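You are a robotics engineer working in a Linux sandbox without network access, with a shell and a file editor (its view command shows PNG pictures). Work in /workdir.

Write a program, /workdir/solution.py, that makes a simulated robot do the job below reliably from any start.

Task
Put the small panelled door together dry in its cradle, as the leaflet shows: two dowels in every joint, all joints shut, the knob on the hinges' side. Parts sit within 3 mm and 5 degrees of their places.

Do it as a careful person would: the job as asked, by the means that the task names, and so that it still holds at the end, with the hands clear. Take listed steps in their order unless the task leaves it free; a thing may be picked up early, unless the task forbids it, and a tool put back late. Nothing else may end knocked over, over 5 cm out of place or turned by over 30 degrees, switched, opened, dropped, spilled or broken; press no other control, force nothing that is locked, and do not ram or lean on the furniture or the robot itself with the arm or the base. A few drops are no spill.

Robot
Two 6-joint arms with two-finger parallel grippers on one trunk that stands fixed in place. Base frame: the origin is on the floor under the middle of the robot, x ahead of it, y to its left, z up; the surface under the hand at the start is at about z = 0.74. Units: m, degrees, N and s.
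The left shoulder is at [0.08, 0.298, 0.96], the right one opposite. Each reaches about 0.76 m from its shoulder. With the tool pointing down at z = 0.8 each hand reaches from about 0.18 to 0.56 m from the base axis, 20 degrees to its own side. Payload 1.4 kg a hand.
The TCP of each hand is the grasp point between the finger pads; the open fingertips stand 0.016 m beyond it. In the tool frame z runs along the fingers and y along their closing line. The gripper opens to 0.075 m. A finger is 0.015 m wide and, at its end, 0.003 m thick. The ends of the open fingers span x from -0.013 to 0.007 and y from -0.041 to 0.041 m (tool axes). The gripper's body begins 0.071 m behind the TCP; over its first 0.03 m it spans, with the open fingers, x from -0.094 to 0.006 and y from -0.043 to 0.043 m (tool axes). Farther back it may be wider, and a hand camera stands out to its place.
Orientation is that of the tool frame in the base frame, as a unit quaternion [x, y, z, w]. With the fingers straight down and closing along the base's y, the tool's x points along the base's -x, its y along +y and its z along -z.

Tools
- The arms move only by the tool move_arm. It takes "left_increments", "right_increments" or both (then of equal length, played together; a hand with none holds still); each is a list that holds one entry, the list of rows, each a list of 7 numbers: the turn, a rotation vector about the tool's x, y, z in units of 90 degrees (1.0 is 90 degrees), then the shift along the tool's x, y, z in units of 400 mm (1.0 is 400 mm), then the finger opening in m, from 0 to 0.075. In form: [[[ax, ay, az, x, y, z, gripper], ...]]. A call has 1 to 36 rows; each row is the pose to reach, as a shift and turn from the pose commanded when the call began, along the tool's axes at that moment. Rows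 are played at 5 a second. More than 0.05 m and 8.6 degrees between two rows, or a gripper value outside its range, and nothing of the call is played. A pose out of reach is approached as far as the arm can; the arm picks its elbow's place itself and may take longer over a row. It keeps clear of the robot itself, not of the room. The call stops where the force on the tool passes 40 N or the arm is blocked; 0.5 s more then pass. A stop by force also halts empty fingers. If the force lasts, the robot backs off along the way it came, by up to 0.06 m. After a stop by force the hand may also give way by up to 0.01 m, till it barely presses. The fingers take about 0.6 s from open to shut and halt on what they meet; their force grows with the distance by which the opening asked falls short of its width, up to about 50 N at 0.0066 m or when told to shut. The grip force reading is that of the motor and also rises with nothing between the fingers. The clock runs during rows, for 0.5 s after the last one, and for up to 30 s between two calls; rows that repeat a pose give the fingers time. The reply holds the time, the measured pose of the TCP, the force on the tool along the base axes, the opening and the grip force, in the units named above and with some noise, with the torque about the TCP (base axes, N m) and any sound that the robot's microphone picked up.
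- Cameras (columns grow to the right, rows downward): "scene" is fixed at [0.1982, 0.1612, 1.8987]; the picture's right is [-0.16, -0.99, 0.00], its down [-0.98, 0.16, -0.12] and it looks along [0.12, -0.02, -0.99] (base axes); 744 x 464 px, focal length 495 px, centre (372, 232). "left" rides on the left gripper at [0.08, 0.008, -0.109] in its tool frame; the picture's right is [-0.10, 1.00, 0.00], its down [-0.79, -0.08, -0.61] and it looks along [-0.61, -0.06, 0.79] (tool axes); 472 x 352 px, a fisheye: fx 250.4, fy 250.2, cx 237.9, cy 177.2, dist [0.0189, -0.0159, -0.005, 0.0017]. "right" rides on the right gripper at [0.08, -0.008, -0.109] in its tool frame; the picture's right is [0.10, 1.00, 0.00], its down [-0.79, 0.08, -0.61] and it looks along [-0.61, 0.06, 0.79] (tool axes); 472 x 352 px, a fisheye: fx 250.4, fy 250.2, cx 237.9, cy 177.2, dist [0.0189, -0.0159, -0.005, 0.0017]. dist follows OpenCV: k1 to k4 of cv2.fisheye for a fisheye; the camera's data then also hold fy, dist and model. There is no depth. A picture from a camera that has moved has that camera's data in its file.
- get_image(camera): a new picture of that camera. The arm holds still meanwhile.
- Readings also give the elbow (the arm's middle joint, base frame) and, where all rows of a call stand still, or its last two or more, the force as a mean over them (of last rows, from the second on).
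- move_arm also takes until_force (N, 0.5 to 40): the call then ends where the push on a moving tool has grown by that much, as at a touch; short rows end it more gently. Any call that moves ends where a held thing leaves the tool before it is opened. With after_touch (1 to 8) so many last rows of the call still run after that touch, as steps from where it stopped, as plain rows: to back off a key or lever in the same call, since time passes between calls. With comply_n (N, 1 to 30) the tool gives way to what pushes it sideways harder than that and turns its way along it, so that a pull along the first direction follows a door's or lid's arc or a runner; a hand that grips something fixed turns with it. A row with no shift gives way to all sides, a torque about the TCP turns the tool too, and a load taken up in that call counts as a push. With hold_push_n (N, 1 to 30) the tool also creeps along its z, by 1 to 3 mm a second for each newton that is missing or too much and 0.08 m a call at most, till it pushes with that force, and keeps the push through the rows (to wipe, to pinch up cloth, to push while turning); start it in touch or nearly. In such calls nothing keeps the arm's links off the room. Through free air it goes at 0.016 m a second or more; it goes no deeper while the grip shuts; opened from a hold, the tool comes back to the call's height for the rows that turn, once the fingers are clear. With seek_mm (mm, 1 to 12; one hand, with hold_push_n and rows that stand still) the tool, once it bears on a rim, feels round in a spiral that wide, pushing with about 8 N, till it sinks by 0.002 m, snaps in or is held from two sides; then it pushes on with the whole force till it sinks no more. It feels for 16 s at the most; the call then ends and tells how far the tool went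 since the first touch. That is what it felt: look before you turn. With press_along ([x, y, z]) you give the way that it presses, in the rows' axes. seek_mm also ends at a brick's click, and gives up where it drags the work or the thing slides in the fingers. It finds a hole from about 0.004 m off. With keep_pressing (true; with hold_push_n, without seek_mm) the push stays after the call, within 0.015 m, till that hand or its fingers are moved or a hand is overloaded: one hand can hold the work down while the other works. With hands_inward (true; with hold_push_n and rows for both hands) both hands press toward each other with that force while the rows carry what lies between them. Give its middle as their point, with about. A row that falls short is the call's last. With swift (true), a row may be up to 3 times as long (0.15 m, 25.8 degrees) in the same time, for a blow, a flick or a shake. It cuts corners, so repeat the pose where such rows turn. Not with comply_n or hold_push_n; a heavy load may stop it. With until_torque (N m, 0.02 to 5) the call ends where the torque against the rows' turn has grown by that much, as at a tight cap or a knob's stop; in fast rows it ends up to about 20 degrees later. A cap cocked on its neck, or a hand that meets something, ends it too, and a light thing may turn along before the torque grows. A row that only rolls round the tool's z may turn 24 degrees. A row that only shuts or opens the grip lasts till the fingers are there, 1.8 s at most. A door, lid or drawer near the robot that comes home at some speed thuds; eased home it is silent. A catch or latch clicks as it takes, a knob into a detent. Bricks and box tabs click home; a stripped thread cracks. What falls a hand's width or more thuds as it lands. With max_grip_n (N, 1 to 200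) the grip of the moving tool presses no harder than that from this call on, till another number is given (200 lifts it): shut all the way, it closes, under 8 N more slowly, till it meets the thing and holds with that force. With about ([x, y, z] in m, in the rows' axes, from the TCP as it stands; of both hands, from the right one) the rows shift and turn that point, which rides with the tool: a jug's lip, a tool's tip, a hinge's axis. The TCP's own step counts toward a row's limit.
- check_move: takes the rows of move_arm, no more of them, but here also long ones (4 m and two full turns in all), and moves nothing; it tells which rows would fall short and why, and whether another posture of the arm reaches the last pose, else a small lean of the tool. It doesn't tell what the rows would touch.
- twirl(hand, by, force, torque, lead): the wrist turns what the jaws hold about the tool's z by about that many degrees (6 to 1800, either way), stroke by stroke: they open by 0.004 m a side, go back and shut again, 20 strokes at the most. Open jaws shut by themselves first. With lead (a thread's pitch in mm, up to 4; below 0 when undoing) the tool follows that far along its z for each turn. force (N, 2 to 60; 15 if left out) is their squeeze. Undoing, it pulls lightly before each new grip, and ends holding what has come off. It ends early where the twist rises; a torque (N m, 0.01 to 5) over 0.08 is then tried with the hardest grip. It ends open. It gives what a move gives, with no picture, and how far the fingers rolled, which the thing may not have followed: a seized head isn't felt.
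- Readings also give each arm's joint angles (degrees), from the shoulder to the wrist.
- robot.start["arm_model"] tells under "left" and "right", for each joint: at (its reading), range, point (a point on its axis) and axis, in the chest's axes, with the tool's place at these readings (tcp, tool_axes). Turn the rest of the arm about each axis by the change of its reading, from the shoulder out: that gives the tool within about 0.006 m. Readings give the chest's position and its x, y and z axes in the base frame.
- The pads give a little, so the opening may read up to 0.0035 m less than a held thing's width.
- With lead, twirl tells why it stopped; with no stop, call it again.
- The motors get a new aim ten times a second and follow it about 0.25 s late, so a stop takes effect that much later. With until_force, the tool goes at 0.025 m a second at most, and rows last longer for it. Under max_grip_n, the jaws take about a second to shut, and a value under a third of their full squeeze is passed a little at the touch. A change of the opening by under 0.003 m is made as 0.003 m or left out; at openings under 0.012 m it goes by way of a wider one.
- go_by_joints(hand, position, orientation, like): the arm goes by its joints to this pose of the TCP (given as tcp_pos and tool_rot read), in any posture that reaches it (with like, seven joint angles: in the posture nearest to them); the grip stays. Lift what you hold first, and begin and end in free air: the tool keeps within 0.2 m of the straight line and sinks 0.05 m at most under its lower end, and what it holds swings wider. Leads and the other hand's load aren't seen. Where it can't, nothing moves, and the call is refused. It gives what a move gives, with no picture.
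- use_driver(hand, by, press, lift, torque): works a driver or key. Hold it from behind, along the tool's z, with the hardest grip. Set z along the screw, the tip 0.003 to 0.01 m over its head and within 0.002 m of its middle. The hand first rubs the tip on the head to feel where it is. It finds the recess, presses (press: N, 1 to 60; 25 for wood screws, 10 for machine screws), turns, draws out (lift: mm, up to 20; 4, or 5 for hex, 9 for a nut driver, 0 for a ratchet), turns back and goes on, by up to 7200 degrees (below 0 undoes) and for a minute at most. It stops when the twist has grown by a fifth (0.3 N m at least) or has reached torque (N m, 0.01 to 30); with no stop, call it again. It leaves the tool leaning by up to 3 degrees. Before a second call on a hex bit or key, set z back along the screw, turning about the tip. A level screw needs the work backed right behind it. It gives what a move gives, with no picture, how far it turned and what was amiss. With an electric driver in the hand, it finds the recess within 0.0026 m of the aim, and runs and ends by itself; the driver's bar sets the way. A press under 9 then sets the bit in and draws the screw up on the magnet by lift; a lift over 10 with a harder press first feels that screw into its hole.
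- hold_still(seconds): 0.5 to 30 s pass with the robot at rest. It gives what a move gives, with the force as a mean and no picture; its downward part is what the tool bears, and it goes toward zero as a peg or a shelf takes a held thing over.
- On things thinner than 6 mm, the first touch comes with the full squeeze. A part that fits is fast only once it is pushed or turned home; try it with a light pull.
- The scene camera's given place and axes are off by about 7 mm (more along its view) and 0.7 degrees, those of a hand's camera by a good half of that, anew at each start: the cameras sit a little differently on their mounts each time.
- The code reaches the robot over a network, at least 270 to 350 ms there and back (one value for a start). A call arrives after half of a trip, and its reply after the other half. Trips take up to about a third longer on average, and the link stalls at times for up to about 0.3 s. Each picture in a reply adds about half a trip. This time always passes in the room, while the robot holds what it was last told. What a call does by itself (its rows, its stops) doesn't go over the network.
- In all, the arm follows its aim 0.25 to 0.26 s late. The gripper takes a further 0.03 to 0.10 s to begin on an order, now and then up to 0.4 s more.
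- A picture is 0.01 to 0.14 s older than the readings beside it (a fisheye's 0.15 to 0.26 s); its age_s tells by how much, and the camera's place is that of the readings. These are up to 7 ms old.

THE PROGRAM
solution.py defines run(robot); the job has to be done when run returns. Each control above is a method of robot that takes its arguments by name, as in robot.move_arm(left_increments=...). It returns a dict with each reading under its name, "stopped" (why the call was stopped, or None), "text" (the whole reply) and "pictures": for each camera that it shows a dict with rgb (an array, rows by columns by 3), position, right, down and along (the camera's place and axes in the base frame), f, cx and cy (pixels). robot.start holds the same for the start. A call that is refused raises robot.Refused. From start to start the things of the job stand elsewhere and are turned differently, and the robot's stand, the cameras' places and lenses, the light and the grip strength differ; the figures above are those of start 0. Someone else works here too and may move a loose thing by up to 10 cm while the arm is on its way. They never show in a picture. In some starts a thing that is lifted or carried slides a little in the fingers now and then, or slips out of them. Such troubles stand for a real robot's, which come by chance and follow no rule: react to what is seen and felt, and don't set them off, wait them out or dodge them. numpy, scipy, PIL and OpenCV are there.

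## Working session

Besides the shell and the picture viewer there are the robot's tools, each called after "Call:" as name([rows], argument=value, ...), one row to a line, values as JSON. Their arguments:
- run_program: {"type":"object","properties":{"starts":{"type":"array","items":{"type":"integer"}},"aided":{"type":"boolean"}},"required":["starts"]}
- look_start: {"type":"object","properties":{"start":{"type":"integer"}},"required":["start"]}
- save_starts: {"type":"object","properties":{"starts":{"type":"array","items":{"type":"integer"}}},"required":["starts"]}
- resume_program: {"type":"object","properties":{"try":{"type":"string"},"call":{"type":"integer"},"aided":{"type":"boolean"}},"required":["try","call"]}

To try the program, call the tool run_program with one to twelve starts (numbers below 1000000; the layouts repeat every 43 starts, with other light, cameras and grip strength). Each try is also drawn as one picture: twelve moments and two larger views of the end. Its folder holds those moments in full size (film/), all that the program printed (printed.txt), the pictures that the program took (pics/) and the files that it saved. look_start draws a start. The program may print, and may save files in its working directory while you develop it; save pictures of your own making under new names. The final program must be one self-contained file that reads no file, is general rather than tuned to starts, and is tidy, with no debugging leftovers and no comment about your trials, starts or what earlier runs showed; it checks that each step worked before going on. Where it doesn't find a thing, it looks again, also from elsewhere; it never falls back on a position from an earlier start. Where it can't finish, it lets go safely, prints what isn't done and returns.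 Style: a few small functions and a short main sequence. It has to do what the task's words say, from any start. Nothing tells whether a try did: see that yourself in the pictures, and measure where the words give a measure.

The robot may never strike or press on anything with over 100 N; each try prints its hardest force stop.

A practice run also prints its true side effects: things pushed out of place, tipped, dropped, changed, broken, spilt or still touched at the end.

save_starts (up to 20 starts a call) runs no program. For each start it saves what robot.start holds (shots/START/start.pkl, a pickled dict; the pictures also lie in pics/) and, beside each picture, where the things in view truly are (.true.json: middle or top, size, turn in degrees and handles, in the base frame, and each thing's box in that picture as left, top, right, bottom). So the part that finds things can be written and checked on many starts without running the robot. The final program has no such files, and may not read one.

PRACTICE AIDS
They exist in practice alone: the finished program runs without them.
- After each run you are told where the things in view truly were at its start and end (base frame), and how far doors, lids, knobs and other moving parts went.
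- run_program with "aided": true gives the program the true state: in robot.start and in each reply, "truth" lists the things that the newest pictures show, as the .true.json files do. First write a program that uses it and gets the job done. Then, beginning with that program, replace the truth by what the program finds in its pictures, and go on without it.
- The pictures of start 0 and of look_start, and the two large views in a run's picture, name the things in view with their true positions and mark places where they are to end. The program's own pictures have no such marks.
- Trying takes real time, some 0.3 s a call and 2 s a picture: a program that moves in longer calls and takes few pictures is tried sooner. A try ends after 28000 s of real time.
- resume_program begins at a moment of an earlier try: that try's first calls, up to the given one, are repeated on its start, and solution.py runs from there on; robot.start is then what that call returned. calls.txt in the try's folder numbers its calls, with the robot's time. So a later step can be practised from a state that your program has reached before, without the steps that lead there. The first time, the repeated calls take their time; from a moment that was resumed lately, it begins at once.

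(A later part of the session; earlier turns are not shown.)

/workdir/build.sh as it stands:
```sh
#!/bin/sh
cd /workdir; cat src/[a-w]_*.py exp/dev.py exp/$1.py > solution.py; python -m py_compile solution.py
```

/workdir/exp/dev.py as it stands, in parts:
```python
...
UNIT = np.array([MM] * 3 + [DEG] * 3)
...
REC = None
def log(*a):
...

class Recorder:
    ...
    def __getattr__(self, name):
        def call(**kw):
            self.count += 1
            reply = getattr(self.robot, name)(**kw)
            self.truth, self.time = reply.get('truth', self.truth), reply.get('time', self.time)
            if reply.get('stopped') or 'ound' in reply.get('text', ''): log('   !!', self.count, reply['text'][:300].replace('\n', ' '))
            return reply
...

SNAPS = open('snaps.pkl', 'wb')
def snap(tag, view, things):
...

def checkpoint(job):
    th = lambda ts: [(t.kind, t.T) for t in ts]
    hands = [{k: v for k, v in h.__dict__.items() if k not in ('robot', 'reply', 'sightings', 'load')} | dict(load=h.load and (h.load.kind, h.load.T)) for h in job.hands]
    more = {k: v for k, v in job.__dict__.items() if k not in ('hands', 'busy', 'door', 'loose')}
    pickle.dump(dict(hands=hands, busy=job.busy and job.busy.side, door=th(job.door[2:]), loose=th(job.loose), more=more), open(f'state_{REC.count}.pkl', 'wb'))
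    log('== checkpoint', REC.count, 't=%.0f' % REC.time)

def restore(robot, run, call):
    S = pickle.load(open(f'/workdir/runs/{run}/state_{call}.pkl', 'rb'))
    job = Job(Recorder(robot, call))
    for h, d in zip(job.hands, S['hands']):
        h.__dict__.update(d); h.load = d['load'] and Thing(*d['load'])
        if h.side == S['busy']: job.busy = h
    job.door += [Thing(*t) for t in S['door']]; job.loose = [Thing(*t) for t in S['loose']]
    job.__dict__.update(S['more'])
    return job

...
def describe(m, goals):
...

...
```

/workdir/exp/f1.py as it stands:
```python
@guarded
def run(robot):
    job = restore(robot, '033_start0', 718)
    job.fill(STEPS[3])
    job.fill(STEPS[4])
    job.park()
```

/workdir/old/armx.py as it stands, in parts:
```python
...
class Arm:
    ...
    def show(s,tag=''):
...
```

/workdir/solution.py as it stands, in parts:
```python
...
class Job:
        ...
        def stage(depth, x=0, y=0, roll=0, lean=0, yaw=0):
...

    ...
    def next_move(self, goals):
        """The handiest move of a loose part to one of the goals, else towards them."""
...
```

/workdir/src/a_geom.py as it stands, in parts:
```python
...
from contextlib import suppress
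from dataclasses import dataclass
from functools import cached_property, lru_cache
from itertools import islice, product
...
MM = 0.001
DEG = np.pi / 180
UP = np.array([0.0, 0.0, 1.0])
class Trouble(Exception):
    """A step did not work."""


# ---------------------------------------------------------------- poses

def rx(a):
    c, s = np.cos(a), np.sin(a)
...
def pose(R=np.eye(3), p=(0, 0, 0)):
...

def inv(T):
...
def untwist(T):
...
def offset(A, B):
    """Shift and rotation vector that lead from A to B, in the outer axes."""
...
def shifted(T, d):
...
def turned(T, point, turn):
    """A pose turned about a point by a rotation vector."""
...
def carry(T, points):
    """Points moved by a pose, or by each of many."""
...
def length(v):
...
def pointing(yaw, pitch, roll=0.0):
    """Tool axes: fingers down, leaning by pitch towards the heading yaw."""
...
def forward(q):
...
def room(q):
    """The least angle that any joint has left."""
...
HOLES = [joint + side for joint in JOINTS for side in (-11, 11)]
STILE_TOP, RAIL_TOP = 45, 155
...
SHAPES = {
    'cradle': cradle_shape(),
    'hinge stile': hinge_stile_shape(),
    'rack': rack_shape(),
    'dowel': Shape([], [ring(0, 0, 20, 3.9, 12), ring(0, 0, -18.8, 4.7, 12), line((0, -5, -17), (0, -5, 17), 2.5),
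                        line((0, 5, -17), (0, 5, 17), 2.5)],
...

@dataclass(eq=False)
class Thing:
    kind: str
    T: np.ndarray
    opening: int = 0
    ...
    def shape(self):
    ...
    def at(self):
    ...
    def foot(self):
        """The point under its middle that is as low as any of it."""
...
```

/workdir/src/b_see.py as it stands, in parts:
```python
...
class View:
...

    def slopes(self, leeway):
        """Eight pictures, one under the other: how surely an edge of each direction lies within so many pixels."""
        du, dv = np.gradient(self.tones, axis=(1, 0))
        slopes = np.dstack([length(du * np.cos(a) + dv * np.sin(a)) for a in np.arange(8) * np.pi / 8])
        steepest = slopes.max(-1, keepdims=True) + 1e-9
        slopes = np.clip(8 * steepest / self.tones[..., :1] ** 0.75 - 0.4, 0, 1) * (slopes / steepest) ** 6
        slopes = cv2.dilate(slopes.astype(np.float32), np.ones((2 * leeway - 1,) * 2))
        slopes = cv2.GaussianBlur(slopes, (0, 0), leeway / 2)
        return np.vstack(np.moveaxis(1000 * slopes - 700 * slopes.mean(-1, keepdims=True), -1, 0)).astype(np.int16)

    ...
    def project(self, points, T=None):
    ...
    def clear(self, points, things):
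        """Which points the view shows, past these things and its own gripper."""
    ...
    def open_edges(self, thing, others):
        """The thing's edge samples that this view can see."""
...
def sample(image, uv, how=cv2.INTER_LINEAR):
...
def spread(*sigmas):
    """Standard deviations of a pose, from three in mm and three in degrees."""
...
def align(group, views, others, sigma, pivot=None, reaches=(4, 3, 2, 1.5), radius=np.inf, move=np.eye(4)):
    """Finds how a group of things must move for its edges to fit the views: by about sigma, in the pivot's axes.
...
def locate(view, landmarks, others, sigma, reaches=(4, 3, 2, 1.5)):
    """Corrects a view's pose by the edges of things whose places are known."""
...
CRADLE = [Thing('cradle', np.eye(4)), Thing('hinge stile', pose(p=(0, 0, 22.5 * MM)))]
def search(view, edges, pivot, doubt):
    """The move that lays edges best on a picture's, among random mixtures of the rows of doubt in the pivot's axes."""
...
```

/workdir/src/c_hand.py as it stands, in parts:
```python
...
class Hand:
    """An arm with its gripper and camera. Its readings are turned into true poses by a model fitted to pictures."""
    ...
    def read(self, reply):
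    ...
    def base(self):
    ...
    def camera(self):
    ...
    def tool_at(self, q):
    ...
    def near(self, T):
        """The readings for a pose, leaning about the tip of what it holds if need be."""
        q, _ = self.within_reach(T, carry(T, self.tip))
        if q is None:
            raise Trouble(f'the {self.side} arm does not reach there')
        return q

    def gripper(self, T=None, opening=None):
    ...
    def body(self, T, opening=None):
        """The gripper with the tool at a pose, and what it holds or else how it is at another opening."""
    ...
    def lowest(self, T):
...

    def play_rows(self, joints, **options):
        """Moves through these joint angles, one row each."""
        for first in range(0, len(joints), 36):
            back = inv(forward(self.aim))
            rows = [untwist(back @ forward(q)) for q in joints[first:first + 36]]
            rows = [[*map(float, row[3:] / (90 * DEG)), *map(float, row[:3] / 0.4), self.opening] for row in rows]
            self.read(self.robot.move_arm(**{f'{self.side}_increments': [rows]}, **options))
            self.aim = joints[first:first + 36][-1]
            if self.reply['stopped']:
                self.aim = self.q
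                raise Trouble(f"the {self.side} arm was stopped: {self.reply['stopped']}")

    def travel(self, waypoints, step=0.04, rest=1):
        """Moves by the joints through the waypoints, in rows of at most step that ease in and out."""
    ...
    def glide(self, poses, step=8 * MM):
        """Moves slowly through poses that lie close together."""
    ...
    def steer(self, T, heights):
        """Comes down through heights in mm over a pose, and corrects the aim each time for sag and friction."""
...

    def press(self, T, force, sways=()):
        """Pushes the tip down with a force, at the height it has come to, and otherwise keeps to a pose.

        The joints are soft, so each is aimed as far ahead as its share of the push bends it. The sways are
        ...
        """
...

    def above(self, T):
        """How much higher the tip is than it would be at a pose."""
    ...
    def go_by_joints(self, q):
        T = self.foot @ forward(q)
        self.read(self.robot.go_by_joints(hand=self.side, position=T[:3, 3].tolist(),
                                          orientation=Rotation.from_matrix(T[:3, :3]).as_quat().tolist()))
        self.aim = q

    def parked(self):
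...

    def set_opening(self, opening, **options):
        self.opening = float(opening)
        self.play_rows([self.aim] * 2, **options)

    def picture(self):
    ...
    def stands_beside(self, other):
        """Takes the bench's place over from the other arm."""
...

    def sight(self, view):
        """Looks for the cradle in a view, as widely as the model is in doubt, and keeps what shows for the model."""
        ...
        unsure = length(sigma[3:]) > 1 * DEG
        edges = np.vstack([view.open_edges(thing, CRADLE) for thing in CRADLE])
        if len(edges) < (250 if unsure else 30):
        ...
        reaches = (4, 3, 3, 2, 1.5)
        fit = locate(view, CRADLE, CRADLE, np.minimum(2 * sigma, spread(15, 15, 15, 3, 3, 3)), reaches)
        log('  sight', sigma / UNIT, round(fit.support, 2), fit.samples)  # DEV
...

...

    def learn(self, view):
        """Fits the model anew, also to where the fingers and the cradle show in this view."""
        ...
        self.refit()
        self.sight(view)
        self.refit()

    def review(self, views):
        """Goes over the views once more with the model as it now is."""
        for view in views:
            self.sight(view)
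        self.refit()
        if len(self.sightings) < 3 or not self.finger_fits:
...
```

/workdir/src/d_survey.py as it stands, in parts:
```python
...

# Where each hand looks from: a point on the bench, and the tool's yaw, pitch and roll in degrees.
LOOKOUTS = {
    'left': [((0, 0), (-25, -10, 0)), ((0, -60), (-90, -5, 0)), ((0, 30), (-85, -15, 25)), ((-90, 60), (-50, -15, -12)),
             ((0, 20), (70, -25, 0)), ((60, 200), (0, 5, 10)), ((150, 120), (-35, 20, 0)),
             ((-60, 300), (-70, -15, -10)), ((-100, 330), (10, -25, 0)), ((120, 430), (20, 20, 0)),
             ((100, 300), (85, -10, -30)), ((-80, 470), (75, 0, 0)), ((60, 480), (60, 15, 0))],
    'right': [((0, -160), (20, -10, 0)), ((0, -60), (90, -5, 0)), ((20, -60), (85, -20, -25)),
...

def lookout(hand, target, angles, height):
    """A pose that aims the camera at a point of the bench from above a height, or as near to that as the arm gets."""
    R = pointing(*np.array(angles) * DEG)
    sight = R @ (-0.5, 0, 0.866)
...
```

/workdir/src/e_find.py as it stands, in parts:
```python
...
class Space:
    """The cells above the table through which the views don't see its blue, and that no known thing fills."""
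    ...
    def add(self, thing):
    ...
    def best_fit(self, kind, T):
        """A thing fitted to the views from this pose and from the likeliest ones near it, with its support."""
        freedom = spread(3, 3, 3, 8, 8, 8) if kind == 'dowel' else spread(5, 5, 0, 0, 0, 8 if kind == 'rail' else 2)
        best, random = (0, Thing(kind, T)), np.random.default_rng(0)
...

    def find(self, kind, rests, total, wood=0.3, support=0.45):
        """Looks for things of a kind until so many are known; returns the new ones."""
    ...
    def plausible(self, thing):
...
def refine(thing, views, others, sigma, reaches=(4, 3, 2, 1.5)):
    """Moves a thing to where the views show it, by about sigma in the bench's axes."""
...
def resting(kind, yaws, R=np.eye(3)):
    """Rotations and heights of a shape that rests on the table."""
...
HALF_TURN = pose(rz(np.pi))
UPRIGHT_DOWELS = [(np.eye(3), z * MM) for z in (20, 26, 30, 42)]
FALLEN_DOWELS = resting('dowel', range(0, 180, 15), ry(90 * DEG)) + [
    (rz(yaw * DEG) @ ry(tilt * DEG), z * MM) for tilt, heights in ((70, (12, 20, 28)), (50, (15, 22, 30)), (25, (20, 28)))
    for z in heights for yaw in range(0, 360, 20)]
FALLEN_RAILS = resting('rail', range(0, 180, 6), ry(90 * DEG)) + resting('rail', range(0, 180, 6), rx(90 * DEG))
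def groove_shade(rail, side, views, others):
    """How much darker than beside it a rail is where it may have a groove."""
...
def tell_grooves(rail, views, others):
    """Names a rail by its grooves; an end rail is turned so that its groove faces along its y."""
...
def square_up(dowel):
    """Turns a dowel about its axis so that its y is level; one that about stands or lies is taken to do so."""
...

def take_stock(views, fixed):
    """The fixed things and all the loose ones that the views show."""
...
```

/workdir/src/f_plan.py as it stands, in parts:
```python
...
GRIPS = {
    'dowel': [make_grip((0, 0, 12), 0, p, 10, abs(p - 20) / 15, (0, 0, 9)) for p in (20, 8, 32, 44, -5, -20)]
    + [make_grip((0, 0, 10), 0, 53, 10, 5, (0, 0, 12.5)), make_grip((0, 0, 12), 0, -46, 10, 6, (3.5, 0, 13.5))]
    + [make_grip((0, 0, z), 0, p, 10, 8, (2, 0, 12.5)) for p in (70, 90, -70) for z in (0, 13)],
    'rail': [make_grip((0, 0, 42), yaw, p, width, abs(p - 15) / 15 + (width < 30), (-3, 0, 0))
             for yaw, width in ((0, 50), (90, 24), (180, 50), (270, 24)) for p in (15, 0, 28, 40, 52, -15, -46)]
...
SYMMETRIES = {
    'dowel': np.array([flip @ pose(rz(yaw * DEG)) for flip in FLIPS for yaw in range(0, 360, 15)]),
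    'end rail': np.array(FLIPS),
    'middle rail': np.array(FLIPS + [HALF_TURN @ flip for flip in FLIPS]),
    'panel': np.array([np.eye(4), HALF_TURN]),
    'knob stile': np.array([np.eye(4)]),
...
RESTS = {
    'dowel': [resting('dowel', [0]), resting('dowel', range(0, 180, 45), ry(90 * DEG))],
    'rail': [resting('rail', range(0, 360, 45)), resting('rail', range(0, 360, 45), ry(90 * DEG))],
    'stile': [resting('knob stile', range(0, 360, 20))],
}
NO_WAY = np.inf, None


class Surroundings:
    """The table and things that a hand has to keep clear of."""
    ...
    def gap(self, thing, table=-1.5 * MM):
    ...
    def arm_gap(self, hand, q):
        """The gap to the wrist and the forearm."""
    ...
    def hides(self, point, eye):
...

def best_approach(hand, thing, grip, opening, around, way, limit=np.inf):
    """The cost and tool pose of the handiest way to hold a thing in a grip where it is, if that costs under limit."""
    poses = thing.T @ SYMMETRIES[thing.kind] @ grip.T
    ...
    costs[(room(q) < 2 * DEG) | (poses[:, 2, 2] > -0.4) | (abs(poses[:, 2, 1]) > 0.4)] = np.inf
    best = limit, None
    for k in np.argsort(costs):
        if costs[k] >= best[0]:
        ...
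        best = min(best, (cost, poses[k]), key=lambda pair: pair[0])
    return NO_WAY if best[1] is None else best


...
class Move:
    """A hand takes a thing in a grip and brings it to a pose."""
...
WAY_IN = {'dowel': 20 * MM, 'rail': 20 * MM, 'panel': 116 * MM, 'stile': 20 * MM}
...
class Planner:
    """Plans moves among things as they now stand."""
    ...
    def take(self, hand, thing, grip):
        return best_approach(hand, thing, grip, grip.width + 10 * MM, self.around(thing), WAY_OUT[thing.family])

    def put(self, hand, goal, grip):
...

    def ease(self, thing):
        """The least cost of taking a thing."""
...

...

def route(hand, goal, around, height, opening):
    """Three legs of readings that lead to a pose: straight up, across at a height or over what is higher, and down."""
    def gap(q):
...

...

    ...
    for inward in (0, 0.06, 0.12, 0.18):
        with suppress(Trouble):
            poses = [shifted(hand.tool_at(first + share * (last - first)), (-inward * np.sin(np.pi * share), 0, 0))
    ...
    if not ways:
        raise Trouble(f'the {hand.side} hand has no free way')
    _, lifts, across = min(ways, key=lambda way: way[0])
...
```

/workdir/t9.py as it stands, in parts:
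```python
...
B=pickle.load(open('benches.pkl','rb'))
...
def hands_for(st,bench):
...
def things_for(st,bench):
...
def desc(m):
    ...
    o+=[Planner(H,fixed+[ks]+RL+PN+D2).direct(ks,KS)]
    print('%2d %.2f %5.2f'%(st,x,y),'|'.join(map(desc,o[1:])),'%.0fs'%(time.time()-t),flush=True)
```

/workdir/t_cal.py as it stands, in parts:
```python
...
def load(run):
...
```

```bash
cd /workdir; cp -r src old/src_c5c
cat > src/g_work.py <<'EOF'


# ---------------------------------------------------------------- the work

def in_door(kind, y, z, T=np.eye(4)):
    return Thing(kind, shifted(T, np.array([0, y, z]) * MM))


LOWER_DOWELS, UPPER_DOWELS = ([in_door('dowel', y, z) for y in HOLES] for z in (STILE_TOP, RAIL_TOP))
RAILS = [in_door('end rail', -125, 100), in_door('middle rail', 0, 100), in_door('end rail', 125, 100, HALF_TURN)]
PANELS = [in_door('panel', y, 99) for y in (-62.5, 62.5)]
SWAYS = {'dowel': (0, 0, 5), 'rail': (2.5, 0, 0), 'stile': (2, 0, 0)}
# A panel's way down its grooves: depth of its near corner and push towards it in mm, roll and lean in degrees,
# and how deep the near and the far corner must then be.
THREADING = [(7, -3, 7, 3, (3, -9)), (8, 3, 6, 2, (3, -9)), (13, 3, 1.5, 2, (3, 3)), (30, 0, 0, 0, (20, 20)),
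             (60, 0, 0, 0, (50, 50)), (90, 0, 0, 0, (80, 80)), (114, 0, 0, 0, (105, 105)), (120, 0, 0, 0, (113, 113))]


class Job:
    """The two hands, the door as far as it is built, and the things that are still loose."""

    def __init__(self, robot):
        self.hands, self.busy = [Hand(robot, side) for side in ('left', 'right')], None
        self.door, self.loose, self.surveys, self.stale = list(CRADLE), [], 0, False
        self.steps = [LOWER_DOWELS, RAILS, PANELS, UPPER_DOWELS, [in_door('knob stile', 0, 177.5)]]

    @property
    def things(self):
        left = self.hands[0]
        return [*self.door, *self.loose, Thing('trunk', left.base @ inv(left.foot))]

    def missing(self):
        """For each step that is not done, the places that are still empty."""
        steps = [[goal for goal in step if all(length(goal.at - t.at) > 8 * MM for t in self.door)] for step in self.steps]
        return [step for step in steps if step]

    # ------------------------------------------------------------ moving and looking

    def ceiling(self):
        """The height at which the hands pass over the loose things."""
        return 25 * MM + max(t.points()[:, 2].max() for t in [CRADLE[1], *self.loose] if t.kind != 'leaflet')

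    def go(self, hand, T, height=None, opening=None):
        """Brings a hand to a pose over the tops of things, once the other is out of the way."""
        if self.busy not in (None, hand):
            self.park()
        self.busy = hand
        opening = hand.opening if opening is None else opening
        up, across, down = route(hand, T, Surroundings(self.things), height or self.ceiling(), opening)
        hand.travel(up, 0.025)
        hand.opening = opening
        hand.travel(across)
        hand.travel(down, 0.025)

    def park(self):
        if self.busy:
            self.go(self.busy, self.busy.tool_at(self.busy.parked()), HEADROOM)
            self.busy = None

    def look(self, hand, T, opening):
        """A picture from a pose, or from as far above it as things demand."""
        around = Surroundings(self.things)
        while min(around.gap(hand.gripper(hand.tool_at(q := hand.near(T)), opening)), around.arm_gap(hand, q)) < 20 * MM:
            T = shifted(T, 15 * MM * UP)
        self.go(hand, T, HEADROOM, opening)
        hand.play_rows([hand.aim])
        return hand.picture()

    def picture(self, hand):
        """A picture from where a hand is; it is noted if a loose thing has gone from its place."""
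        view = hand.picture()
        things = self.things + hand.body(view.gripper.T)[1:] * bool(hand.load)
        for thing in self.loose:
            if view.misses(thing, things):
                log('  GONE', thing.kind, thing.at / MM); snap('gone', view, [thing])  # DEV
                self.stale = True
        return view

    def survey(self):
        """Each hand looks round the bench and so learns where it stands; then the loose things are noted."""
        views, random = [], np.random.default_rng(self.surveys)
        self.park()
        for hand in self.hands:
            hand.go_by_joints(hand.parked())
        for hand in self.hands:
            if views and not self.surveys:
                hand.stands_beside(self.hands[0])
            own = []
            for k, (target, angles) in enumerate(LOOKOUTS[hand.side]):
                elsewhere = random.uniform(-1, 1, 5) * (40, 40, 15, 5, 5) * bool(self.surveys)
                with suppress(NoWay):
                    T = lookout(hand, target + elsewhere[:2], angles + elsewhere[2:])
                    own.append(self.look(hand, T, 0.075 if k in (0, 3, 7) else 0.02))
                    hand.learn(own[-1], self.door)
            hand.review(own, self.door)
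            log(hand.side, len(own), len(hand.sightings), hand.base[:3, 3] / MM, hand.model[6:12] / DEG)  # DEV
            views += own
        for view in views: snap('survey', view, [])  # DEV
        self.loose = take_stock(views, self.door, self.loose)
        self.surveys, self.stale = self.surveys + 1, False
        compare(self)  # DEV

    # ------------------------------------------------------------ taking things

    def sight_thing(self, move):
        """Looks at a thing from just above it; returns the tool pose, as the arm reckons it, at which to grip."""
        hand, thing, others = move.hand, move.thing, [t for t in self.things if t is not move.thing]
        around, tilt = Surroundings(others), np.arccos(min(abs(thing.T[2, 2]), 1)) / DEG
        opening = max(move.grip.width + np.array([22, 16, 10]) * MM, key=lambda opening: (
            min(around.gap(hand.gripper(move.start, opening), -1), 5 * MM), opening))
        rise = thing.points()[:, 2].max() + 18 * MM - hand.lowest(move.start)
        self.go(hand, shifted(move.start, rise * UP), opening=opening)
        view, leaning = self.picture(hand), 5 if 7 < tilt < 83 else 0.3
        was = thing.T  # DEV
        fit = refine(thing, [view], others, spread(4, 4, 0.7, leaning, leaning, 4), (9, 6, 4, 3, 2, 1.5))
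        snap('hover', view, [thing]); log('  hover', offset(was, thing.T) / UNIT, round(fit.support, 2), fit.samples)  # DEV
        if thing.family == 'rail': log('  shades', thing.kind, 100 * np.array([groove_shade(thing, side, [view], others) for side in (1, -1)]))  # DEV
        if self.stale or fit.support < 0.3:
            raise Trouble(f'things round the {thing.kind} are not where they were')
        return fit.move @ move.start

    def pick(self, move):
        hand, thing, start = move.hand, move.thing, self.sight_thing(move)
        opening = hand.opening
        hand.lower(start)
        hand.set_opening(0)
        log('  shut', round(hand.gap / MM, 1), offset(start, hand.tool) / UNIT)  # DEV
        if not -3.5 * MM < hand.gap - move.grip.width < 2 * MM:
            hand.set_opening(opening)
            raise Trouble(f'the fingers missed the {thing.kind}')
        self.loose.remove(thing)
        view = hand.picture()
        hand.load = Thing(thing.kind, inv(start) @ thing.T)
        hand.load.T[:3, 3] = (inv(hand.tool) @ thing.T)[:3, 3] * (1, 0, 1) + hand.load.at * (0, 1, 0)
        self.check_load(hand, view, spread(1, 0.5, 0.7, 0.5, 0.5, 0.5))

    def check_load(self, hand, view, sigma, **options):
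        """Notes how the thing sits in the fingers; returns how well the view bears that out."""
        held = Thing(hand.load.kind, view.gripper.T @ hand.load.T)
        fit = align([held], [view], self.things, sigma, view.gripper.T, **options)
        held.T = fit.move @ held.T
        snap('load', view, [held]); log('  load', offset(hand.load.T, inv(view.gripper.T) @ held.T) / UNIT, round(fit.support, 2), fit.samples)  # DEV
        hand.load.T = inv(view.gripper.T) @ held.T
        return fit.support

    def inspect(self, hand, T):
        """Stops beside a pose where bare table shows behind the load's tip, and looks whether the load has slid."""
        around, T = Surroundings(self.things), shifted(T, max(0, self.ceiling() - hand.lowest(T)) * UP)

        def clutter(T):
            tip, eye = carry(T, hand.tip), carry(T, hand.camera[:3, 3])
            behind = tip + (tip - eye) * tip[2] / (eye - tip)[2]
            return (min(map(around.gap, hand.body(T))) < 12 * MM,
                    sum(around.hides(behind + np.array([x, y, 1]) * MM, tip) for x in (-12, 12) for y in (-25, 0, 25)))

        self.go(hand, min((shifted(T, (x * MM, y * MM, 0)) for x in (-70, -95, -120, 0) for y in (0, -40, 40)), key=clutter))
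        view = self.picture(hand)
        edges = view.open_edges(hand.body(view.gripper.T)[1], [])
        slide = search(view, edges, view.gripper.T, np.diag(spread(3, 0, 3, 0, 3, 0))[[0, 2, 4]])
        log('  slide', untwist(inv(view.gripper.T) @ slide @ view.gripper.T) / UNIT)  # DEV
        if self.check_load(hand, view, spread(0.8, 0.5, 0.8, 0.4, 1, 0.4), move=slide) < 0.25:
            raise Trouble(f'the {hand.load.kind} has turned in the fingers')

    # ------------------------------------------------------------ putting things in

    def seated(self, move):
        """The tool pose next to the planned one at which its load lies on the goal."""
        poses = move.goal.T @ SYMMETRIES[move.goal.kind] @ inv(move.hand.load.T)
        return poses[np.argmax((poses[:, :3, :3] * move.end[:3, :3]).sum((1, 2)))]

    def sight_goal(self, move, mouth):
        """The tool pose, as the arm reckons it, at which its load would be home, by what shows round a point."""
        hand = move.hand
        view = self.picture(hand)
        self.check_load(hand, view, spread(0.3, 0.3, 0.3, 0.2, 0.2, 0.2), reaches=(2, 1.5))
        reckoned, things = view.T, self.things + hand.body(view.gripper.T)[1:]
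        fit = locate(view, self.door, things, spread(3, 3, 3, 0.5, 0.5, 0.5), (8, 6, 4, 3, 2, 1.5))
        things[-1].T = view.gripper.T @ hand.load.T
        seat = align(self.door[1:], [view], things, spread(1.5, 1.5, 0.1, 0.1, 0.1, 0.3), pose(p=mouth), radius=0.05)
        snap('goal', view, self.door + things[-1:])  # DEV
        log('  locate', offset(reckoned @ inv(hand.camera), view.gripper.T) / UNIT, round(fit.support, 2), fit.samples, 'seat', (carry(seat.move, mouth) - mouth) / MM, round(seat.support, 2), seat.samples)  # DEV
        return reckoned @ inv(view.T) @ seat.move @ self.seated(move)

    def line_up(self, move, tip, entry):
        """Brings a point of the load to just above where it goes in; returns the tool pose for the load's home.

        The entry leads from that pose to the one at which the load begins to go in.
        """
        hand = move.hand
        for visit in (self.inspect, self.go):
            home = self.seated(move)
            hand.tip = carry(inv(home), tip)
            visit(hand, shifted(entry @ home, 25 * MM * UP))
        for heights in ((19, 14, 10, 7), (5, 3.5, 2)):
            home = self.sight_goal(move, carry(entry, tip))
            hand.tip = carry(inv(self.seated(move)), tip)
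            hand.steer(entry @ home, heights)
        return home

    def start_in(self, move):
        """Sets the load on where it goes in, until a light push sinks it; returns the tool pose for its home."""
        hand, way = move.hand, WAY_IN[move.goal.family]
        for doubt in (0, 0, -1.5, 1.5, -3, 3):
            doubt = doubt * MM * np.cross(move.end[:3, 1], UP)
            home = shifted(self.line_up(move, move.goal.foot(), pose(p=way * UP + doubt)), doubt)
            hand.steer(shifted(home, way * UP), (0.5, -1.5, -4))
            if any(hand.press(home, force) < way - sunk * MM for force, sunk in ((7, 6), (13, 2))):
                return home
            hand.press(home, 0)
        raise Trouble(f'the {move.goal.kind} does not go in')

    def push_home(self, move, home):
        """Pushes ever harder, rocking the load, until it sinks no more."""
        hand, left = move.hand, move.hand.above(home)
        sways = np.outer((0.6, 1, 0.6, -0.6, -1, -0.6) * 2, SWAYS[move.goal.family]) * DEG
        for force in (12, 16, 19, 22, 25, 28, 28, 28)[move.goal.kind == 'dowel':]:
            was, left = left, hand.press(home, force, sways)
            if force > 12 and (left < -1.5 * MM or left < 1.5 * MM and was - left < MM):
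                break
        for force in (8, 0):
            hand.press(home, force)

    @staticmethod
    def panel_pose(move, depth, push, roll, lean, sweep=0.0, yaw=0.0):
        """Leads from a panel's home to a stage of its way in; also gives its near and far lower corners."""
        side = np.sign(move.end[1, 0])
        corners = move.goal.foot() + np.outer((1, -1), (0, side * 43 * MM, 0))
        tilted = turned(np.eye(4), corners[0], np.array([-side * roll, -lean, side * yaw]) * DEG)
        return shifted(tilted, np.array([sweep, side * push, -depth]) * MM + WAY_IN['panel'] * UP), corners

    def thread(self, move, home, stages):
        """Feeds a panel through stages of its way, feeling sideways where it sticks. Did it get through?"""
        for *stage, needed in stages:
            sweeps = [[(0, 0)]] + [[(-k, -k * turn), (k, k * turn), (0, 0)] for k in (2, 4, 6) for turn in (0, 0.5)]
            for sweep in sweeps:
                poses, corners = zip(*(self.panel_pose(move, *stage, *aside) for aside in sweep))
                move.hand.glide([T @ home for T in poses], 2 * MM)
                depths = WAY_IN['panel'] - (carry(move.hand.tool @ inv(home), corners[0]) - corners[0])[:, 2]
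                log('  thread', stage[0], depths / MM, (carry(move.hand.tool @ inv(home), corners[0]) - corners[0])[:, :2] / MM, offset(home, move.hand.tool)[3:] / DEG)  # DEV
                if np.all(depths > np.array(needed) * MM):
                    break
            else:
                return False
        return True

    def start_panel(self, move):
        """Brings a panel into its grooves, first the corner that the camera sees; returns the tool pose for its home."""
        for push, sweep in ((-3, 0.3), (-3, 0.3), (-4.5, 0), (-1.5, 0.6), (-6, 0.3), (-3, 1.2), (-3, -0.6)):
            entry, corners = self.panel_pose(move, 0, push, *THREADING[0][2:4], sweep)
            home = self.line_up(move, corners[0], entry)
            home = shifted(home, (sweep * MM, np.sign(move.end[1, 0]) * (push + 3) * MM, 0))
            if self.thread(move, home, THREADING[:4]):
                return home
            move.hand.glide([shifted(move.hand.tool, 5 * MM * UP), shifted(entry @ home, 15 * MM * UP)], 4 * MM)
        raise Trouble('the panel does not go in')

    def let_go(self, move):
        """Opens the fingers as far as there is room."""
        hand, around = move.hand, Surroundings(self.things)
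        hand.load, hand.tip = None, np.zeros(3)
        openings = np.maximum(move.grip.width + np.array([18, 12, 6]) * MM, 13 * MM)
        hand.set_opening(max(openings, key=lambda o: (min(around.gap(hand.gripper(opening=o), -1), 3 * MM), o)))

    def drive_home(self, move, home):
        """Brings a part that has gone in all the way home and lets it go."""
        try:
            self.thread(move, home, THREADING[4:]) if move.goal.kind == 'panel' else self.push_home(move, home)
        finally:
            self.let_go(move)
            self.door.append(move.goal)

    def set_down(self, move):
        hand = move.hand
        for visit in (self.inspect, self.go):
            home = self.seated(move)
            hand.tip = carry(inv(home), move.goal.foot())
            visit(hand, shifted(home, 30 * MM * UP))
        hand.steer(home, (22, 14, 8, 4, 1, -2, -4))
        rest = Thing(move.goal.kind, shifted(move.goal.T, (carry(hand.tool, hand.tip) - move.goal.foot()) * (1, 1, 0)))
        log('  set down', offset(home, hand.tool) / UNIT)  # DEV
        self.let_go(move)
        self.loose.append(rest)

    def carry_out(self, move):
        """Makes a move; what does not go in is put back on the table."""
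        log(describe(move, sum(self.steps, [])))  # DEV
        self.pick(move)
        try:
            if not any(move.goal in step for step in self.steps):
                return self.set_down(move)
            self.drive_home(move, self.start_panel(move) if move.goal.kind == 'panel' else self.start_in(move))
        except Trouble:
            log('  trouble with a load:', sys.exc_info()[1])  # DEV
            move.hand.relax()
            if move.hand.load:
                self.set_down(Planner(self.hands, self.things).aside(move))
            raise

    # ------------------------------------------------------------ the steps

    def build(self, goals):
        """Fills the empty places of one step."""
        while goals := [goal for goal in goals if goal not in self.door]:
            if self.stale:
                self.survey()
            self.carry_out(next_move(self.hands, self.things, self.loose, goals))
            checkpoint(self)  # DEV

    def check_door(self):
        """Looks at the door from the side. Parts that stand proud are pushed home, those that are gone struck off."""
        for _ in range(3):
            hand, top = min(self.hands, key=lambda hand: abs(hand.base[1, 3])), max(t.points()[:, 2].max() for t in self.door)
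            views = [self.look(hand, pose(pointing(0, 15 * DEG), (-45 * MM, y * MM, top + 45 * MM)), 0.075) for y in (-70, 70)]
            seen = {part: seen_in_door(part, views, self.door, self.things) for part in self.door[2:]}
            for view in views: snap('door', view, self.door)  # DEV
            self.door = CRADLE + [part for part in seen if seen[part]]
            if len(self.door) < len(seen) + 2:
                raise Trouble('a part has come out of the door')
            proud = [part for part in seen if abs(carry(seen[part].T @ inv(part.T), part.points()) - part.points())[:, 2].max() > 2 * MM]
            if not proud:
                return
            for part in proud:
                self.press_again(part, seen[part])
        raise Trouble(f'the {proud[0].kind} does not go home')

    def press_again(self, goal, part):
        self.door.remove(goal)
        self.loose.append(part)
        try:
            move = Planner(self.hands, self.things).in_place(part, goal)
            log('AGAIN', describe(move, [goal]))  # DEV
            self.pick(move)
        except Trouble:
            self.loose.remove(part)
            self.door.append(goal)
            raise
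        home = self.seated(move)
        move.hand.tip = carry(inv(home), goal.foot())
        self.drive_home(move, shifted(home, (move.hand.tool - home)[:3, 3] * (1, 1, 0)))


def run(robot):
    robot = Recorder(robot)  # DEV
    job, troubles = Job(robot), 0
    work(job)  # DEV
EOF
python - <<'EOF'
p='/workdir/src/g_work.py'; s=open(p).read()
s=s[:s.index('def run(robot):')]+'''def work(job, patience=10):
    """Goes through the leaflet's steps; after a trouble it looks round anew and goes on."""
    for troubles in range(patience + 1):
        try:
            if troubles or not job.surveys:
                job.survey()
                checkpoint(job)  # DEV
            while True:
                if len(job.door) > len(CRADLE):
                    job.check_door()
                if not job.missing():
                    return
                job.build(job.missing()[0])
        except Trouble as trouble:
            log('TROUBLE', trouble, '@', REC.count)  # DEV
            print(f'Trouble: {trouble}.')
            if any(hand.load for hand in job.hands):
                return
            for hand in job.hands:
                hand.relax()
'''
open(p,'w').write(s)

p='/workdir/src/a_geom.py'; s=open(p).read()
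s=s.replace('''    """A step did not work."""
''','''    """A step did not work."""


class NoWay(Trouble):
    """An arm cannot get somewhere."""
''')
open(p,'w').write(s)

p='/workdir/src/b_see.py'; s=open(p).read()
s=s.replace('''    def slopes(self, leeway):''','''    def misses(self, thing, things):
        """Does bare table show where a thing should?"""
        points = (0.7 * thing.points() + 0.3 * thing.at)[::1 + len(thing.shape.points) // 60]
        seen = self.clear(points, [t for t in things if t is not thing])
        blue = cv2.erode((self.warmth < 0.15).astype(np.uint8), np.ones((7, 7)))
        return seen.mean() > 0.4 and sample(blue, self.project(points[seen])).mean() > 0.5

    def slopes(self, leeway):''')
open(p,'w').write(s)

p='/workdir/src/c_hand.py'; s=open(p).read()
s=s.replace("raise Trouble(f'the {self.side} arm does not reach there')","raise NoWay(f'the {self.side} arm does not reach there')")
s=s.replace('''    def play_rows(self, joints, **options):''','''    def call(self, control, **arguments):
        try:
            self.read(getattr(self.robot, control)(**arguments))
        except self.robot.Refused as refusal:
            raise Trouble(f'the robot refused a move: {refusal}') from None
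        if self.load and self.opening == 0 and self.gap < 2 * MM:
            kind, self.load, self.tip = self.load.kind, None, np.zeros(3)
            self.aim = self.q
            raise Trouble(f'the {kind} has slipped from the fingers')
        if self.reply['stopped']:
            self.aim = self.q
            raise Trouble(f"the {self.side} arm was stopped: {self.reply['stopped']}")

    def play_rows(self, joints):''')
s=s.replace('''            self.read(self.robot.move_arm(**{f'{self.side}_increments': [rows]}, **options))
            self.aim = joints[first:first + 36][-1]
            if self.reply['stopped']:
                self.aim = self.q
                raise Trouble(f"the {self.side} arm was stopped: {self.reply['stopped']}")
''','''            self.call('move_arm', **{f'{self.side}_increments': [rows]})
            self.aim = joints[first:first + 36][-1]
''')
s=s.replace('''        self.read(self.robot.go_by_joints(hand=self.side, position=T[:3, 3].tolist(),
                                          orientation=Rotation.from_matrix(T[:3, :3]).as_quat().tolist()))
''','''        self.call('go_by_joints', hand=self.side, position=T[:3, 3].tolist(),
                  orientation=Rotation.from_matrix(T[:3, :3]).as_quat().tolist())
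''')
s=s.replace('''    def set_opening(self, opening, **options):
        self.opening = float(opening)
        self.play_rows([self.aim] * 2, **options)
''','''    def set_opening(self, opening):
        self.opening = float(opening)
        self.play_rows([self.aim] * 2)
''')
s=s.replace("*map(float, row[:3] / 0.4), self.opening]","*map(float, row[:3] / 0.4), float(self.opening)]")
s=s.replace('''    def press(self, T, force, sways=()):''','''    def lower(self, T):
        """Comes down to a pose in ever smaller steps."""
        top = self.above(T) / MM
        self.steer(T, [top - 8, top - 14, *np.linspace(top - 14, 8, 1 + int(np.ceil((top - 22) / 13)))[1:], 4])
        for height in (1.5, 0, -0.5, -1):
            if self.above(T) > 0.8 * MM:
                self.steer(T, [height])

    def relax(self):
        """Stops pushing."""
        if self.strain.any():
            self.strain = np.zeros(6)
            self.play_rows(list(np.linspace(self.aim, self.q, 6)[1:]))

    def press(self, T, force, sways=()):''')
s=s.replace('''    def sight(self, view):''','''    def sight(self, view, door):''')
s=s.replace("view.open_edges(thing, CRADLE) for thing in CRADLE","view.open_edges(thing, door) for thing in CRADLE")
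s=s.replace("locate(view, CRADLE, CRADLE, np.min","locate(view, CRADLE, door, np.min")
s=s.replace("def learn(self, view):","def learn(self, view, door):").replace("def review(self, views):","def review(self, views, door):").replace("self.sight(view)","self.sight(view, door)")
open(p,'w').write(s)

p='/workdir/src/d_survey.py'; s=open(p).read()
s=s.replace('''def lookout(hand, target, angles, height):
    """A pose that aims the camera at a point of the bench from above a height, or as near to that as the arm gets."""
    R = pointing(*np.array(angles) * DEG)''','''def lookout(hand, target, angles):
    """A pose that aims the camera at a point of the bench from above all things, or as near to that as the arm gets."""
    R, height = pointing(*angles * DEG), HEADROOM + 15 * MM''')
s=s.replace("raise Trouble(","raise NoWay(").replace("# Where each hand looks from","HEADROOM = 0.165\n# Where each hand looks from")
open(p,'w').write(s)

p='/workdir/src/e_find.py'; s=open(p).read()
s=s.replace("8 if kind == 'rail' else 2)","8 if kind.endswith('rail') else 2)")
a=s.index('def take_stock(')
s=s[:a]+'''def take_stock(views, door, earlier):
    """The loose things that the views show. Those known from earlier are first sought where they were."""
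    space = Space(views, door)
    for thing in earlier:
        support, thing = space.best_fit(thing.kind, thing.T)
        gone = sum(view.misses(thing, space.known) for view in views) > 1
        log('    earlier', thing.kind, thing.at / MM, round(support, 2), gone)  # DEV
        if support > 0.35 and not gone and space.plausible(thing):
            space.add(thing)
    space.find('leaflet', resting('leaflet', range(-20, 21, 2)), 1)
    space.find('rack', resting('rack', range(0, 180, 3)), 1)
    for stile in space.find('knob stile', resting('knob stile', range(0, 360, 2)), 1):
        knobs = [carry(stile.T, [(side * 27 * MM, y * MM, 0) for y in (-5, 0, 5)]) for side in (-1, 1)]
        seen = [sum((sample(view.warmth, view.project(knob)) > 0.15) | ~view.clear(knob, []) for view in views) for knob in knobs]
        log('    knob', seen)  # DEV
        if seen[1].sum() > seen[0].sum():
            stile.T = stile.T @ HALF_TURN
    space.find('stand', resting('stand', range(0, 180, 3)), 1)
    for stand, side in product([t for t in space.known if t.kind == 'stand'], (-1, 1)):
        panel = Thing('panel', stand.T @ pose(p=(0, side * 60 * MM, 52 * MM)))
        fit = refine(panel, views, space.known, spread(2, 2, 0.3, 1, 1, 1))
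        log('    panel', round(fit.support, 2), fit.samples)  # DEV
        if fit.support > 0.35 and all(length(panel.at - t.at) > 20 * MM for t in space.known):
            space.add(panel)
    space.find('rail', resting('rail', range(0, 180, 10)), 3)
    space.find('rail', FALLEN_RAILS, 3)
    for rests, wood, support in ((UPRIGHT_DOWELS, 0.05, 0.55), (FALLEN_DOWELS, 0.45, 0.33), (UPRIGHT_DOWELS, 0.3, 0.55)):
        space.find('dowel', rests, 12, wood, support)
    loose = space.known[len(door):]
    for thing in loose:
        if thing.family == 'rail':
            tell_grooves(thing, views, space.known)
        elif thing.kind == 'dowel':
            square_up(thing)
    return loose


def seen_in_door(part, views, door, things):
    """A part of the door as the views show it: as it should be if they hardly show it, None if it is gone."""
    seen, pivot = Thing(part.kind, part.T), pose(p=part.at)
    others = [seen if t is part else t for t in things]
    view = max(views, key=lambda view: len(view.open_edges(seen, others)))
    edges = view.open_edges(seen, others)
    if len(edges) < 12:
        return seen
    move = search(view, edges, pivot, np.array([[0, 0, 5 * MM, 0, 0, 0]]))
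    fit = align([seen], views, others, spread(0.7, 0.5, 4, 1 if part.family == 'stile' else 0.2, 0.3, 0.3), pivot, move=move)
    seen.T = fit.move @ seen.T
    log('  seen', part.kind, part.at[1:] / MM, round(move[2, 3] / MM, 1), offset(part.T, seen.T) / UNIT, round(fit.support, 2), fit.samples)  # DEV
    return seen if fit.support > 0.2 else None
'''
open(p,'w').write(s)

p='/workdir/src/g_work.py'; s=open(p).read()
s=s.replace('''            seen = {part: seen_in_door(part, views, self.door, self.things)''','''            for view in views:
                locate(view, self.door, self.things, spread(3, 3, 3, 0.5, 0.5, 0.5), (8, 6, 4, 3, 2, 1.5))
            seen = {part: seen_in_door(part, views, self.things)''')
open(p,'w').write(s)
p='/workdir/src/e_find.py'; s=open(p).read()
s=s.replace("def seen_in_door(part, views, door, things)","def seen_in_door(part, views, things)")
open(p,'w').write(s)
EOF
```

```text
(no output)
```

```bash
cd /workdir; python - <<'EOF'
p='/workdir/src/g_work.py'; s=open(p).read()
a=s.index('def in_door('); b=s.index('SWAYS =')
parts=s[a:b]; s=s[:a]+s[b:]
open(p,'w').write(s)
p='/workdir/src/f_plan.py'; s=open(p).read()
s=s.replace('@dataclass(eq=False)\nclass Grip:',parts+'\n\n@dataclass(eq=False)\nclass Grip:')
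s=s.replace("""    'stile': [resting(""","""    'panel': [resting('panel', range(0, 180, 30))],
    'stile': [resting(""")
s=s.replace("NO_WAY = np.inf, None\n","")
s=s.replace("    return NO_WAY if best[1] is None else best\n","    return best\n")
s=s.replace("def best_approach(hand, thing, grip, opening, around, way, limit=np.inf):","def best_approach(hand, thing, grip, opening, around, way):")
s=s.replace("where it is, if that costs under limit.","where it is.").replace("    best = limit, None\n","    best = np.inf, None\n")
a=s.index('    def ease(self, thing):'); b=s.index('def route(')
s=s[:a]+'''    def grips(self, thing):
        return product(sorted(GRIPS[thing.family], key=lambda grip: grip.cost), self.hands)

    def in_place(self, thing, goal=None):
        """The handiest way to take hold of a thing where it is."""
        best = Move()
        for grip, hand in self.grips(thing):
            if grip.cost + 0.5 > best.cost:
                break
            take, start = self.take(hand, thing, grip)
            if grip.cost + take < best.cost:
                best = Move(grip.cost + take, hand, thing, grip, start, start, goal)
        return best

    def direct(self, thing, goal, limit=np.inf):
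        """The handiest move of a thing to a goal."""
        best = Move()
        for grip, hand in self.grips(thing):
            if grip.cost + 1 > min(best.cost, limit):
                break
            put, end = self.put(hand, goal, grip)
            if grip.cost + put < best.cost:
                take, start = self.take(hand, thing, grip)
                if grip.cost + put + take < best.cost:
                    best = Move(grip.cost + put + take, hand, thing, grip, start, end, goal)
        return best

    def free_places(self, thing, rests):
        """The thing as it could rest on the table, beginning with the places that both arms reach best."""
        chest = self.hands[0].base @ inv(self.hands[0].foot)
        spots = carry(chest, [(x, y, 0.74) for x in np.arange(0.26, 0.52, 0.03) for y in np.arange(-0.48, 0.49, 0.04)])
        for spot, (R, z) in product(sorted(spots, key=lambda spot: length(spot - carry(chest, (0.35, 0, 0.74)))), rests):
            place = Thing(thing.kind, pose(R, (*spot[:2], z)))
            if place.points()[:, 0].min() > -0.24 and self.around(thing).gap(place, -np.inf) > 25 * MM:
                yield place

    def aside(self, move):
        """The move that brings what a hand holds to a free place instead."""
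        for place in self.free_places(move.thing, sum(RESTS[move.thing.family], [])):
            cost, end = self.put(move.hand, place, move.grip)
            if cost < 15:
                return replace(move, end=end, goal=place)
        raise NoWay(f'there is no room for the {move.thing.kind}')

    def roundabout(self, thing, goals, coming=()):
        """The move to a place on the table from which a thing gets on best, when other things have come."""
        others, best, least = [t for t in self.things if t is not thing], Move(), np.inf
        now, later = Planner(self.hands, others), Planner(self.hands, [*others, *coming])
        for rests in RESTS[thing.family]:
            for place in islice(self.free_places(thing, rests), 25 * len(rests)):
                move = now.direct(thing, place, least)
                if move.cost < least:
                    onward = min(later.direct(place, goal, least - move.cost).cost for goal in goals)
                    onward = min(onward, 40 + min(later.in_place(place).cost, 30))
                    if move.cost + onward < least:
                        best, least = move, move.cost + onward
            if best.hand:
                break
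        return best


def next_move(hands, things, loose, goals):
    """The handiest move of a loose part to one of the goals, else towards them.

    Parts that the rails and panels would shut in go first, and dowels of that sort are moved away in time.
    """
    coming = [part for part in RAILS + PANELS if part not in things]
    now, later = Planner(hands, things), Planner(hands, things + coming)
    urge = {t: min(later.in_place(t).cost, 40) for t in loose if t.family in ('dowel', goals[0].family)}
    if goals == RAILS:
        for dowel in (t for t in urge if t.kind == 'dowel' and urge[t] > now.in_place(t).cost + 6):
            if (move := now.roundabout(dowel, UPPER_DOWELS[::2], coming)).hand:
                return move
    pairs = [(thing, goal) for thing in urge for goal in goals if thing.kind == goal.kind]
    move = min((now.direct(*pair) for pair in pairs), default=Move(), key=lambda move: move.cost - urge.get(move.thing, 0))
    for thing in sorted(dict(pairs), key=urge.get):
        if move.hand is None and thing.kind != 'panel':
            move = now.roundabout(thing, [goal for goal in goals if goal.kind == thing.kind])
    if move.hand is None:
        raise NoWay(f'no {goals[0].family} is within reach' if pairs else f'a {goals[0].family} is missing')
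    return move


'''+s[b:]
s=s.replace("raise Trouble(f'the {hand.side} hand has no free way')","raise NoWay(f'the {hand.side} hand has no free way')").replace("with suppress(Trouble):","with suppress(NoWay):")
open(p,'w').write(s)
p='/workdir/src/a_geom.py'; s=open(p).read()
s=s.replace("import dataclass\n","import dataclass, replace\n")
open(p,'w').write(s)

p='/workdir/exp/dev.py'; s=open(p).read()
s=s.replace('''            if reply.get('stopped') or''','''            if 'truth' in reply and name == 'get_image': watch(reply['truth'])
            if reply.get('stopped') or''')
s=s.replace('''SNAPS = open(''','''SEEN = []
NAMES = {'fluted dowel': 'dowel', 'twin-grooved rail': 'middle rail', 'plywood door panel': 'panel', 'slotted block': 'stand', 'dowel holder': 'rack'}
JOB = None
def watch(truth):
    for t in truth:
        kind, c = NAMES.get(t['name'], t['name']), np.array(t['centre'])
        if kind in SHAPES and not any(k == kind and length(c - p) < 0.003 for k, p in SEEN):
            tips = [(h.foot @ forward(h.q))[:3, 3] for h in JOB.hands if h.load] if JOB else []
            if not any(length(c - p) < 0.12 for p in tips):
                if JOB and JOB.surveys: log('  truth new', REC.count, kind, c * 1000, t['yaw'], t['tilt'])
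                SEEN.append((kind, c))
def compare(job):
    log('stock', [(t.kind[:3], *(t.at / MM).round().astype(int).tolist(), *([round(np.arccos(min(1, abs(t.T[2, 2]))) / DEG)] if abs(t.T[2, 2]) < .99 else [])) for t in job.loose], len(job.loose), 'dowels', sum(t.kind == 'dowel' for t in job.loose))

SNAPS = open(''')
s=s.replace("if k not in ('hands', 'busy', 'door', 'loose')}","if k not in ('hands', 'busy', 'door', 'loose', 'steps')}")
s=s.replace("'sightings', 'load')} | dict(","'sightings', 'load')} | dict(sightings=[(dict(q=v.q, torques=v.torques, lag=v.lag), s) for v, s in h.sightings.items()], ")
s=s.replace('''        h.__dict__.update(d); h.load''','''        class Stub:
            def __init__(self, d): self.__dict__ = d
        h.__dict__.update(d); h.sightings = {Stub(v): s for v, s in d.get('sightings', [])}; h.load''')
s=s.replace("job.door += [Thing(*t) for t in S['door']]; job.loose","job.door += [min(sum(job.steps, []), key=lambda g: length(g.at - T[:3, 3])) for _, T in S['door']]; job.loose")
s=s.replace("    job.__dict__.update(S['more'])\n","    job.surveys = 1; job.__dict__.update(S['more'])\n    global JOB; JOB = job\n")
open(p,'w').write(s)
EOF
cat > exp/all.py <<'EOF'

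@guarded
def run(robot):
    global JOB
    JOB = job = Job(Recorder(robot))
    work(job)
    job.park()
    log('END', [[g.kind for g in s] for s in job.missing()]); print('missing', sum(map(len, job.missing())), 'surveys', job.surveys)
EOF
cat > t11.py <<'EOF'
# dry run of the planner and the routes on the true layouts
from t9 import *
import lib
def log(*a): pass
lib.log=log
def dry(st):
    bench=pose(p=(*B[st][:2,3],.74)); H=hands_for(st,bench); T=things_for(st,bench); t0=time.time()
    ks=[k for k in T if k.kind=='knob stile'][0]
    if (ks.T[0,0]>0)==(st in (3,5,11,12,14,30,37,39)): ks.T=ks.T@HALF_TURN
    ks.T[:3,3]+=ks.T[:3,0]*0.011
    for k in T:
        if k.kind=='dowel': square_up(k)
    job=Job.__new__(Job); job.hands=H; job.door=list(CRADLE); job.loose=[k for k in T if k.kind!='hinge stile']; job.busy=None
    job.steps=[LOWER_DOWELS,RAILS,PANELS,UPPER_DOWELS,[in_door('knob stile',0,177.5)]]
    for h in H:
        h.q=h.aim=h.parked()
        def travel(w,step=0,h=h):
            if len(w): h.q=h.aim=w[-1]
        h.travel=travel
    out=[]
    for goals in job.steps:
        o=[]
        for n in range(14):
            goals=[g for g in goals if g not in job.door]
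            if not goals: break
            if not any(t.kind==g.kind for t in job.loose for g in goals): job.door+=goals; break
            try:
                m=next_move(H,job.things,job.loose,goals); h=m.hand; tag='%s%s%.0f'%('' if m.goal in goals else '~'+m.thing.kind[0],h.side[0].upper(),m.cost)
                o.append(tag)
                if m.thing.kind in('panel','knob stile'): o[-1]+='(%s)'%desc(m)[6:].replace(' ','')
                h.gap=h.opening=0.03
                job.go(h,shifted(m.start,(m.thing.points()[:,2].max()+.018-h.lowest(m.start))*UP),opening=m.grip.width+.016)
                h.q=h.near(m.start); h.gap=m.grip.width; h.opening=0; job.loose.remove(m.thing); h.load=Thing(m.thing.kind,inv(m.start)@m.thing.T)
                home=job.seated(m); h.tip=carry(inv(home),m.goal.foot())
                job.go(h,shifted(home,(WAY_IN[m.goal.family]+.025)*UP))
                h.q=h.near(home); h.load=None; h.tip=np.zeros(3); h.gap=h.opening=m.grip.width+.008
                (job.door if m.goal in goals else job.loose).append(m.goal)
            except Trouble as e:
                o.append('!!'+str(e)); job.door+=goals
                for h in H: h.load=None; h.tip=np.zeros(3); h.q=h.parked()
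        out.append(' '.join(o))
    print('%2d %.2f %5.2f'%(st,*bench[:2,3]),' | '.join(out),'%.0fs'%(time.time()-t0),flush=True)
for st in map(int,sys.argv[1:]): dry(st)
EOF
sed -i 's/^D1=.*//; s/^RL=.*//; s/^PN=.*//' t9.py; ./build.sh all
export OMP_NUM_THREADS=1; (timeout 550 python t11.py 0 3 26 38 21 > /tmp/a.txt 2>&1 & timeout 550 python t11.py 32 9 36 14 2 > /tmp/b.txt 2>&1; wait); cat /tmp/a.txt /tmp/b.txt
```

```text
 0 0.51  0.22 L4 L6 L3 L3 L3 L4 | L1 L1 L2 | L7(p+24d45) L9(p+24d45) | L3 L3 L6 R10 | L6(p+15d20) 15s
 3 0.55  0.07 L3 L3 L3 R3 R3 R5 | L4 L1 ~eL1 R2 | L11(p+24d45) !!no panel is within reach | R5 L5 R6 !!no dowel is within reach | R11(p-30d20) 23s
26 0.55  0.12 L9 R7 L4 L5 R6 L5 | L2 L2 R3 | L12(p+24d45) !!no panel is within reach | L3 R6 R6 L7 | L8(p+45d20) 12s
38 0.55  0.12 L5 R3 R5 R6 L5 L6 | L3 L1 ~eL5 L3 | L12(p+24d45) L19(p-16d15) | R6 R6 L6 R10 | L8(p+45d20) 16s
21 0.39  0.04 R3 L12 R3 R3 L4 R3 | L1 L2 ~eL1 R1 | L3(p+8d15) L4(p+24d15) | R3 L4 R3 R3 | !!no stile is within reach 46s
32 0.55 -0.09 R3 R3 R3 L3 R3 R6 | R5 L2 ~eL3 R1 | R10(p+24d45) !!no panel is within reach | R3 R6 R4 R16 | R7(p-30d20) 17s
 9 0.55  0.17 L5 L6 L3 L3 R9 R5 | L5 !!no rail is within reach | L12(p+24d45) L13(p+24d30) | L5 R6 L10 R15 | L8(p-30d20) 24s
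36 0.56  0.13 L5 L7 L3 L3 R5 R6 | L3 L2 L8 | L13(p+24d45) L20(p-16d15) | L3 R5 L7 R15 | L15(p+45d20) 11s
14 0.49  0.07 R5 L3 R4 L3 R4 L6 | L2 L1 ~eL3 L2 | L5(p+24d30) L10(p+24d30) | R3 R4 L7 R5 | ~kR4(p-0d20) L6(p-0d20) 51s
 2 0.38  0.08 L4 R4 R4 L5 R3 R5 | L1 R1 L3 | L3(p+8d15) L3(p+16d15) | R3 R3 R3 R3 | L5(p+15d20) 18s
```

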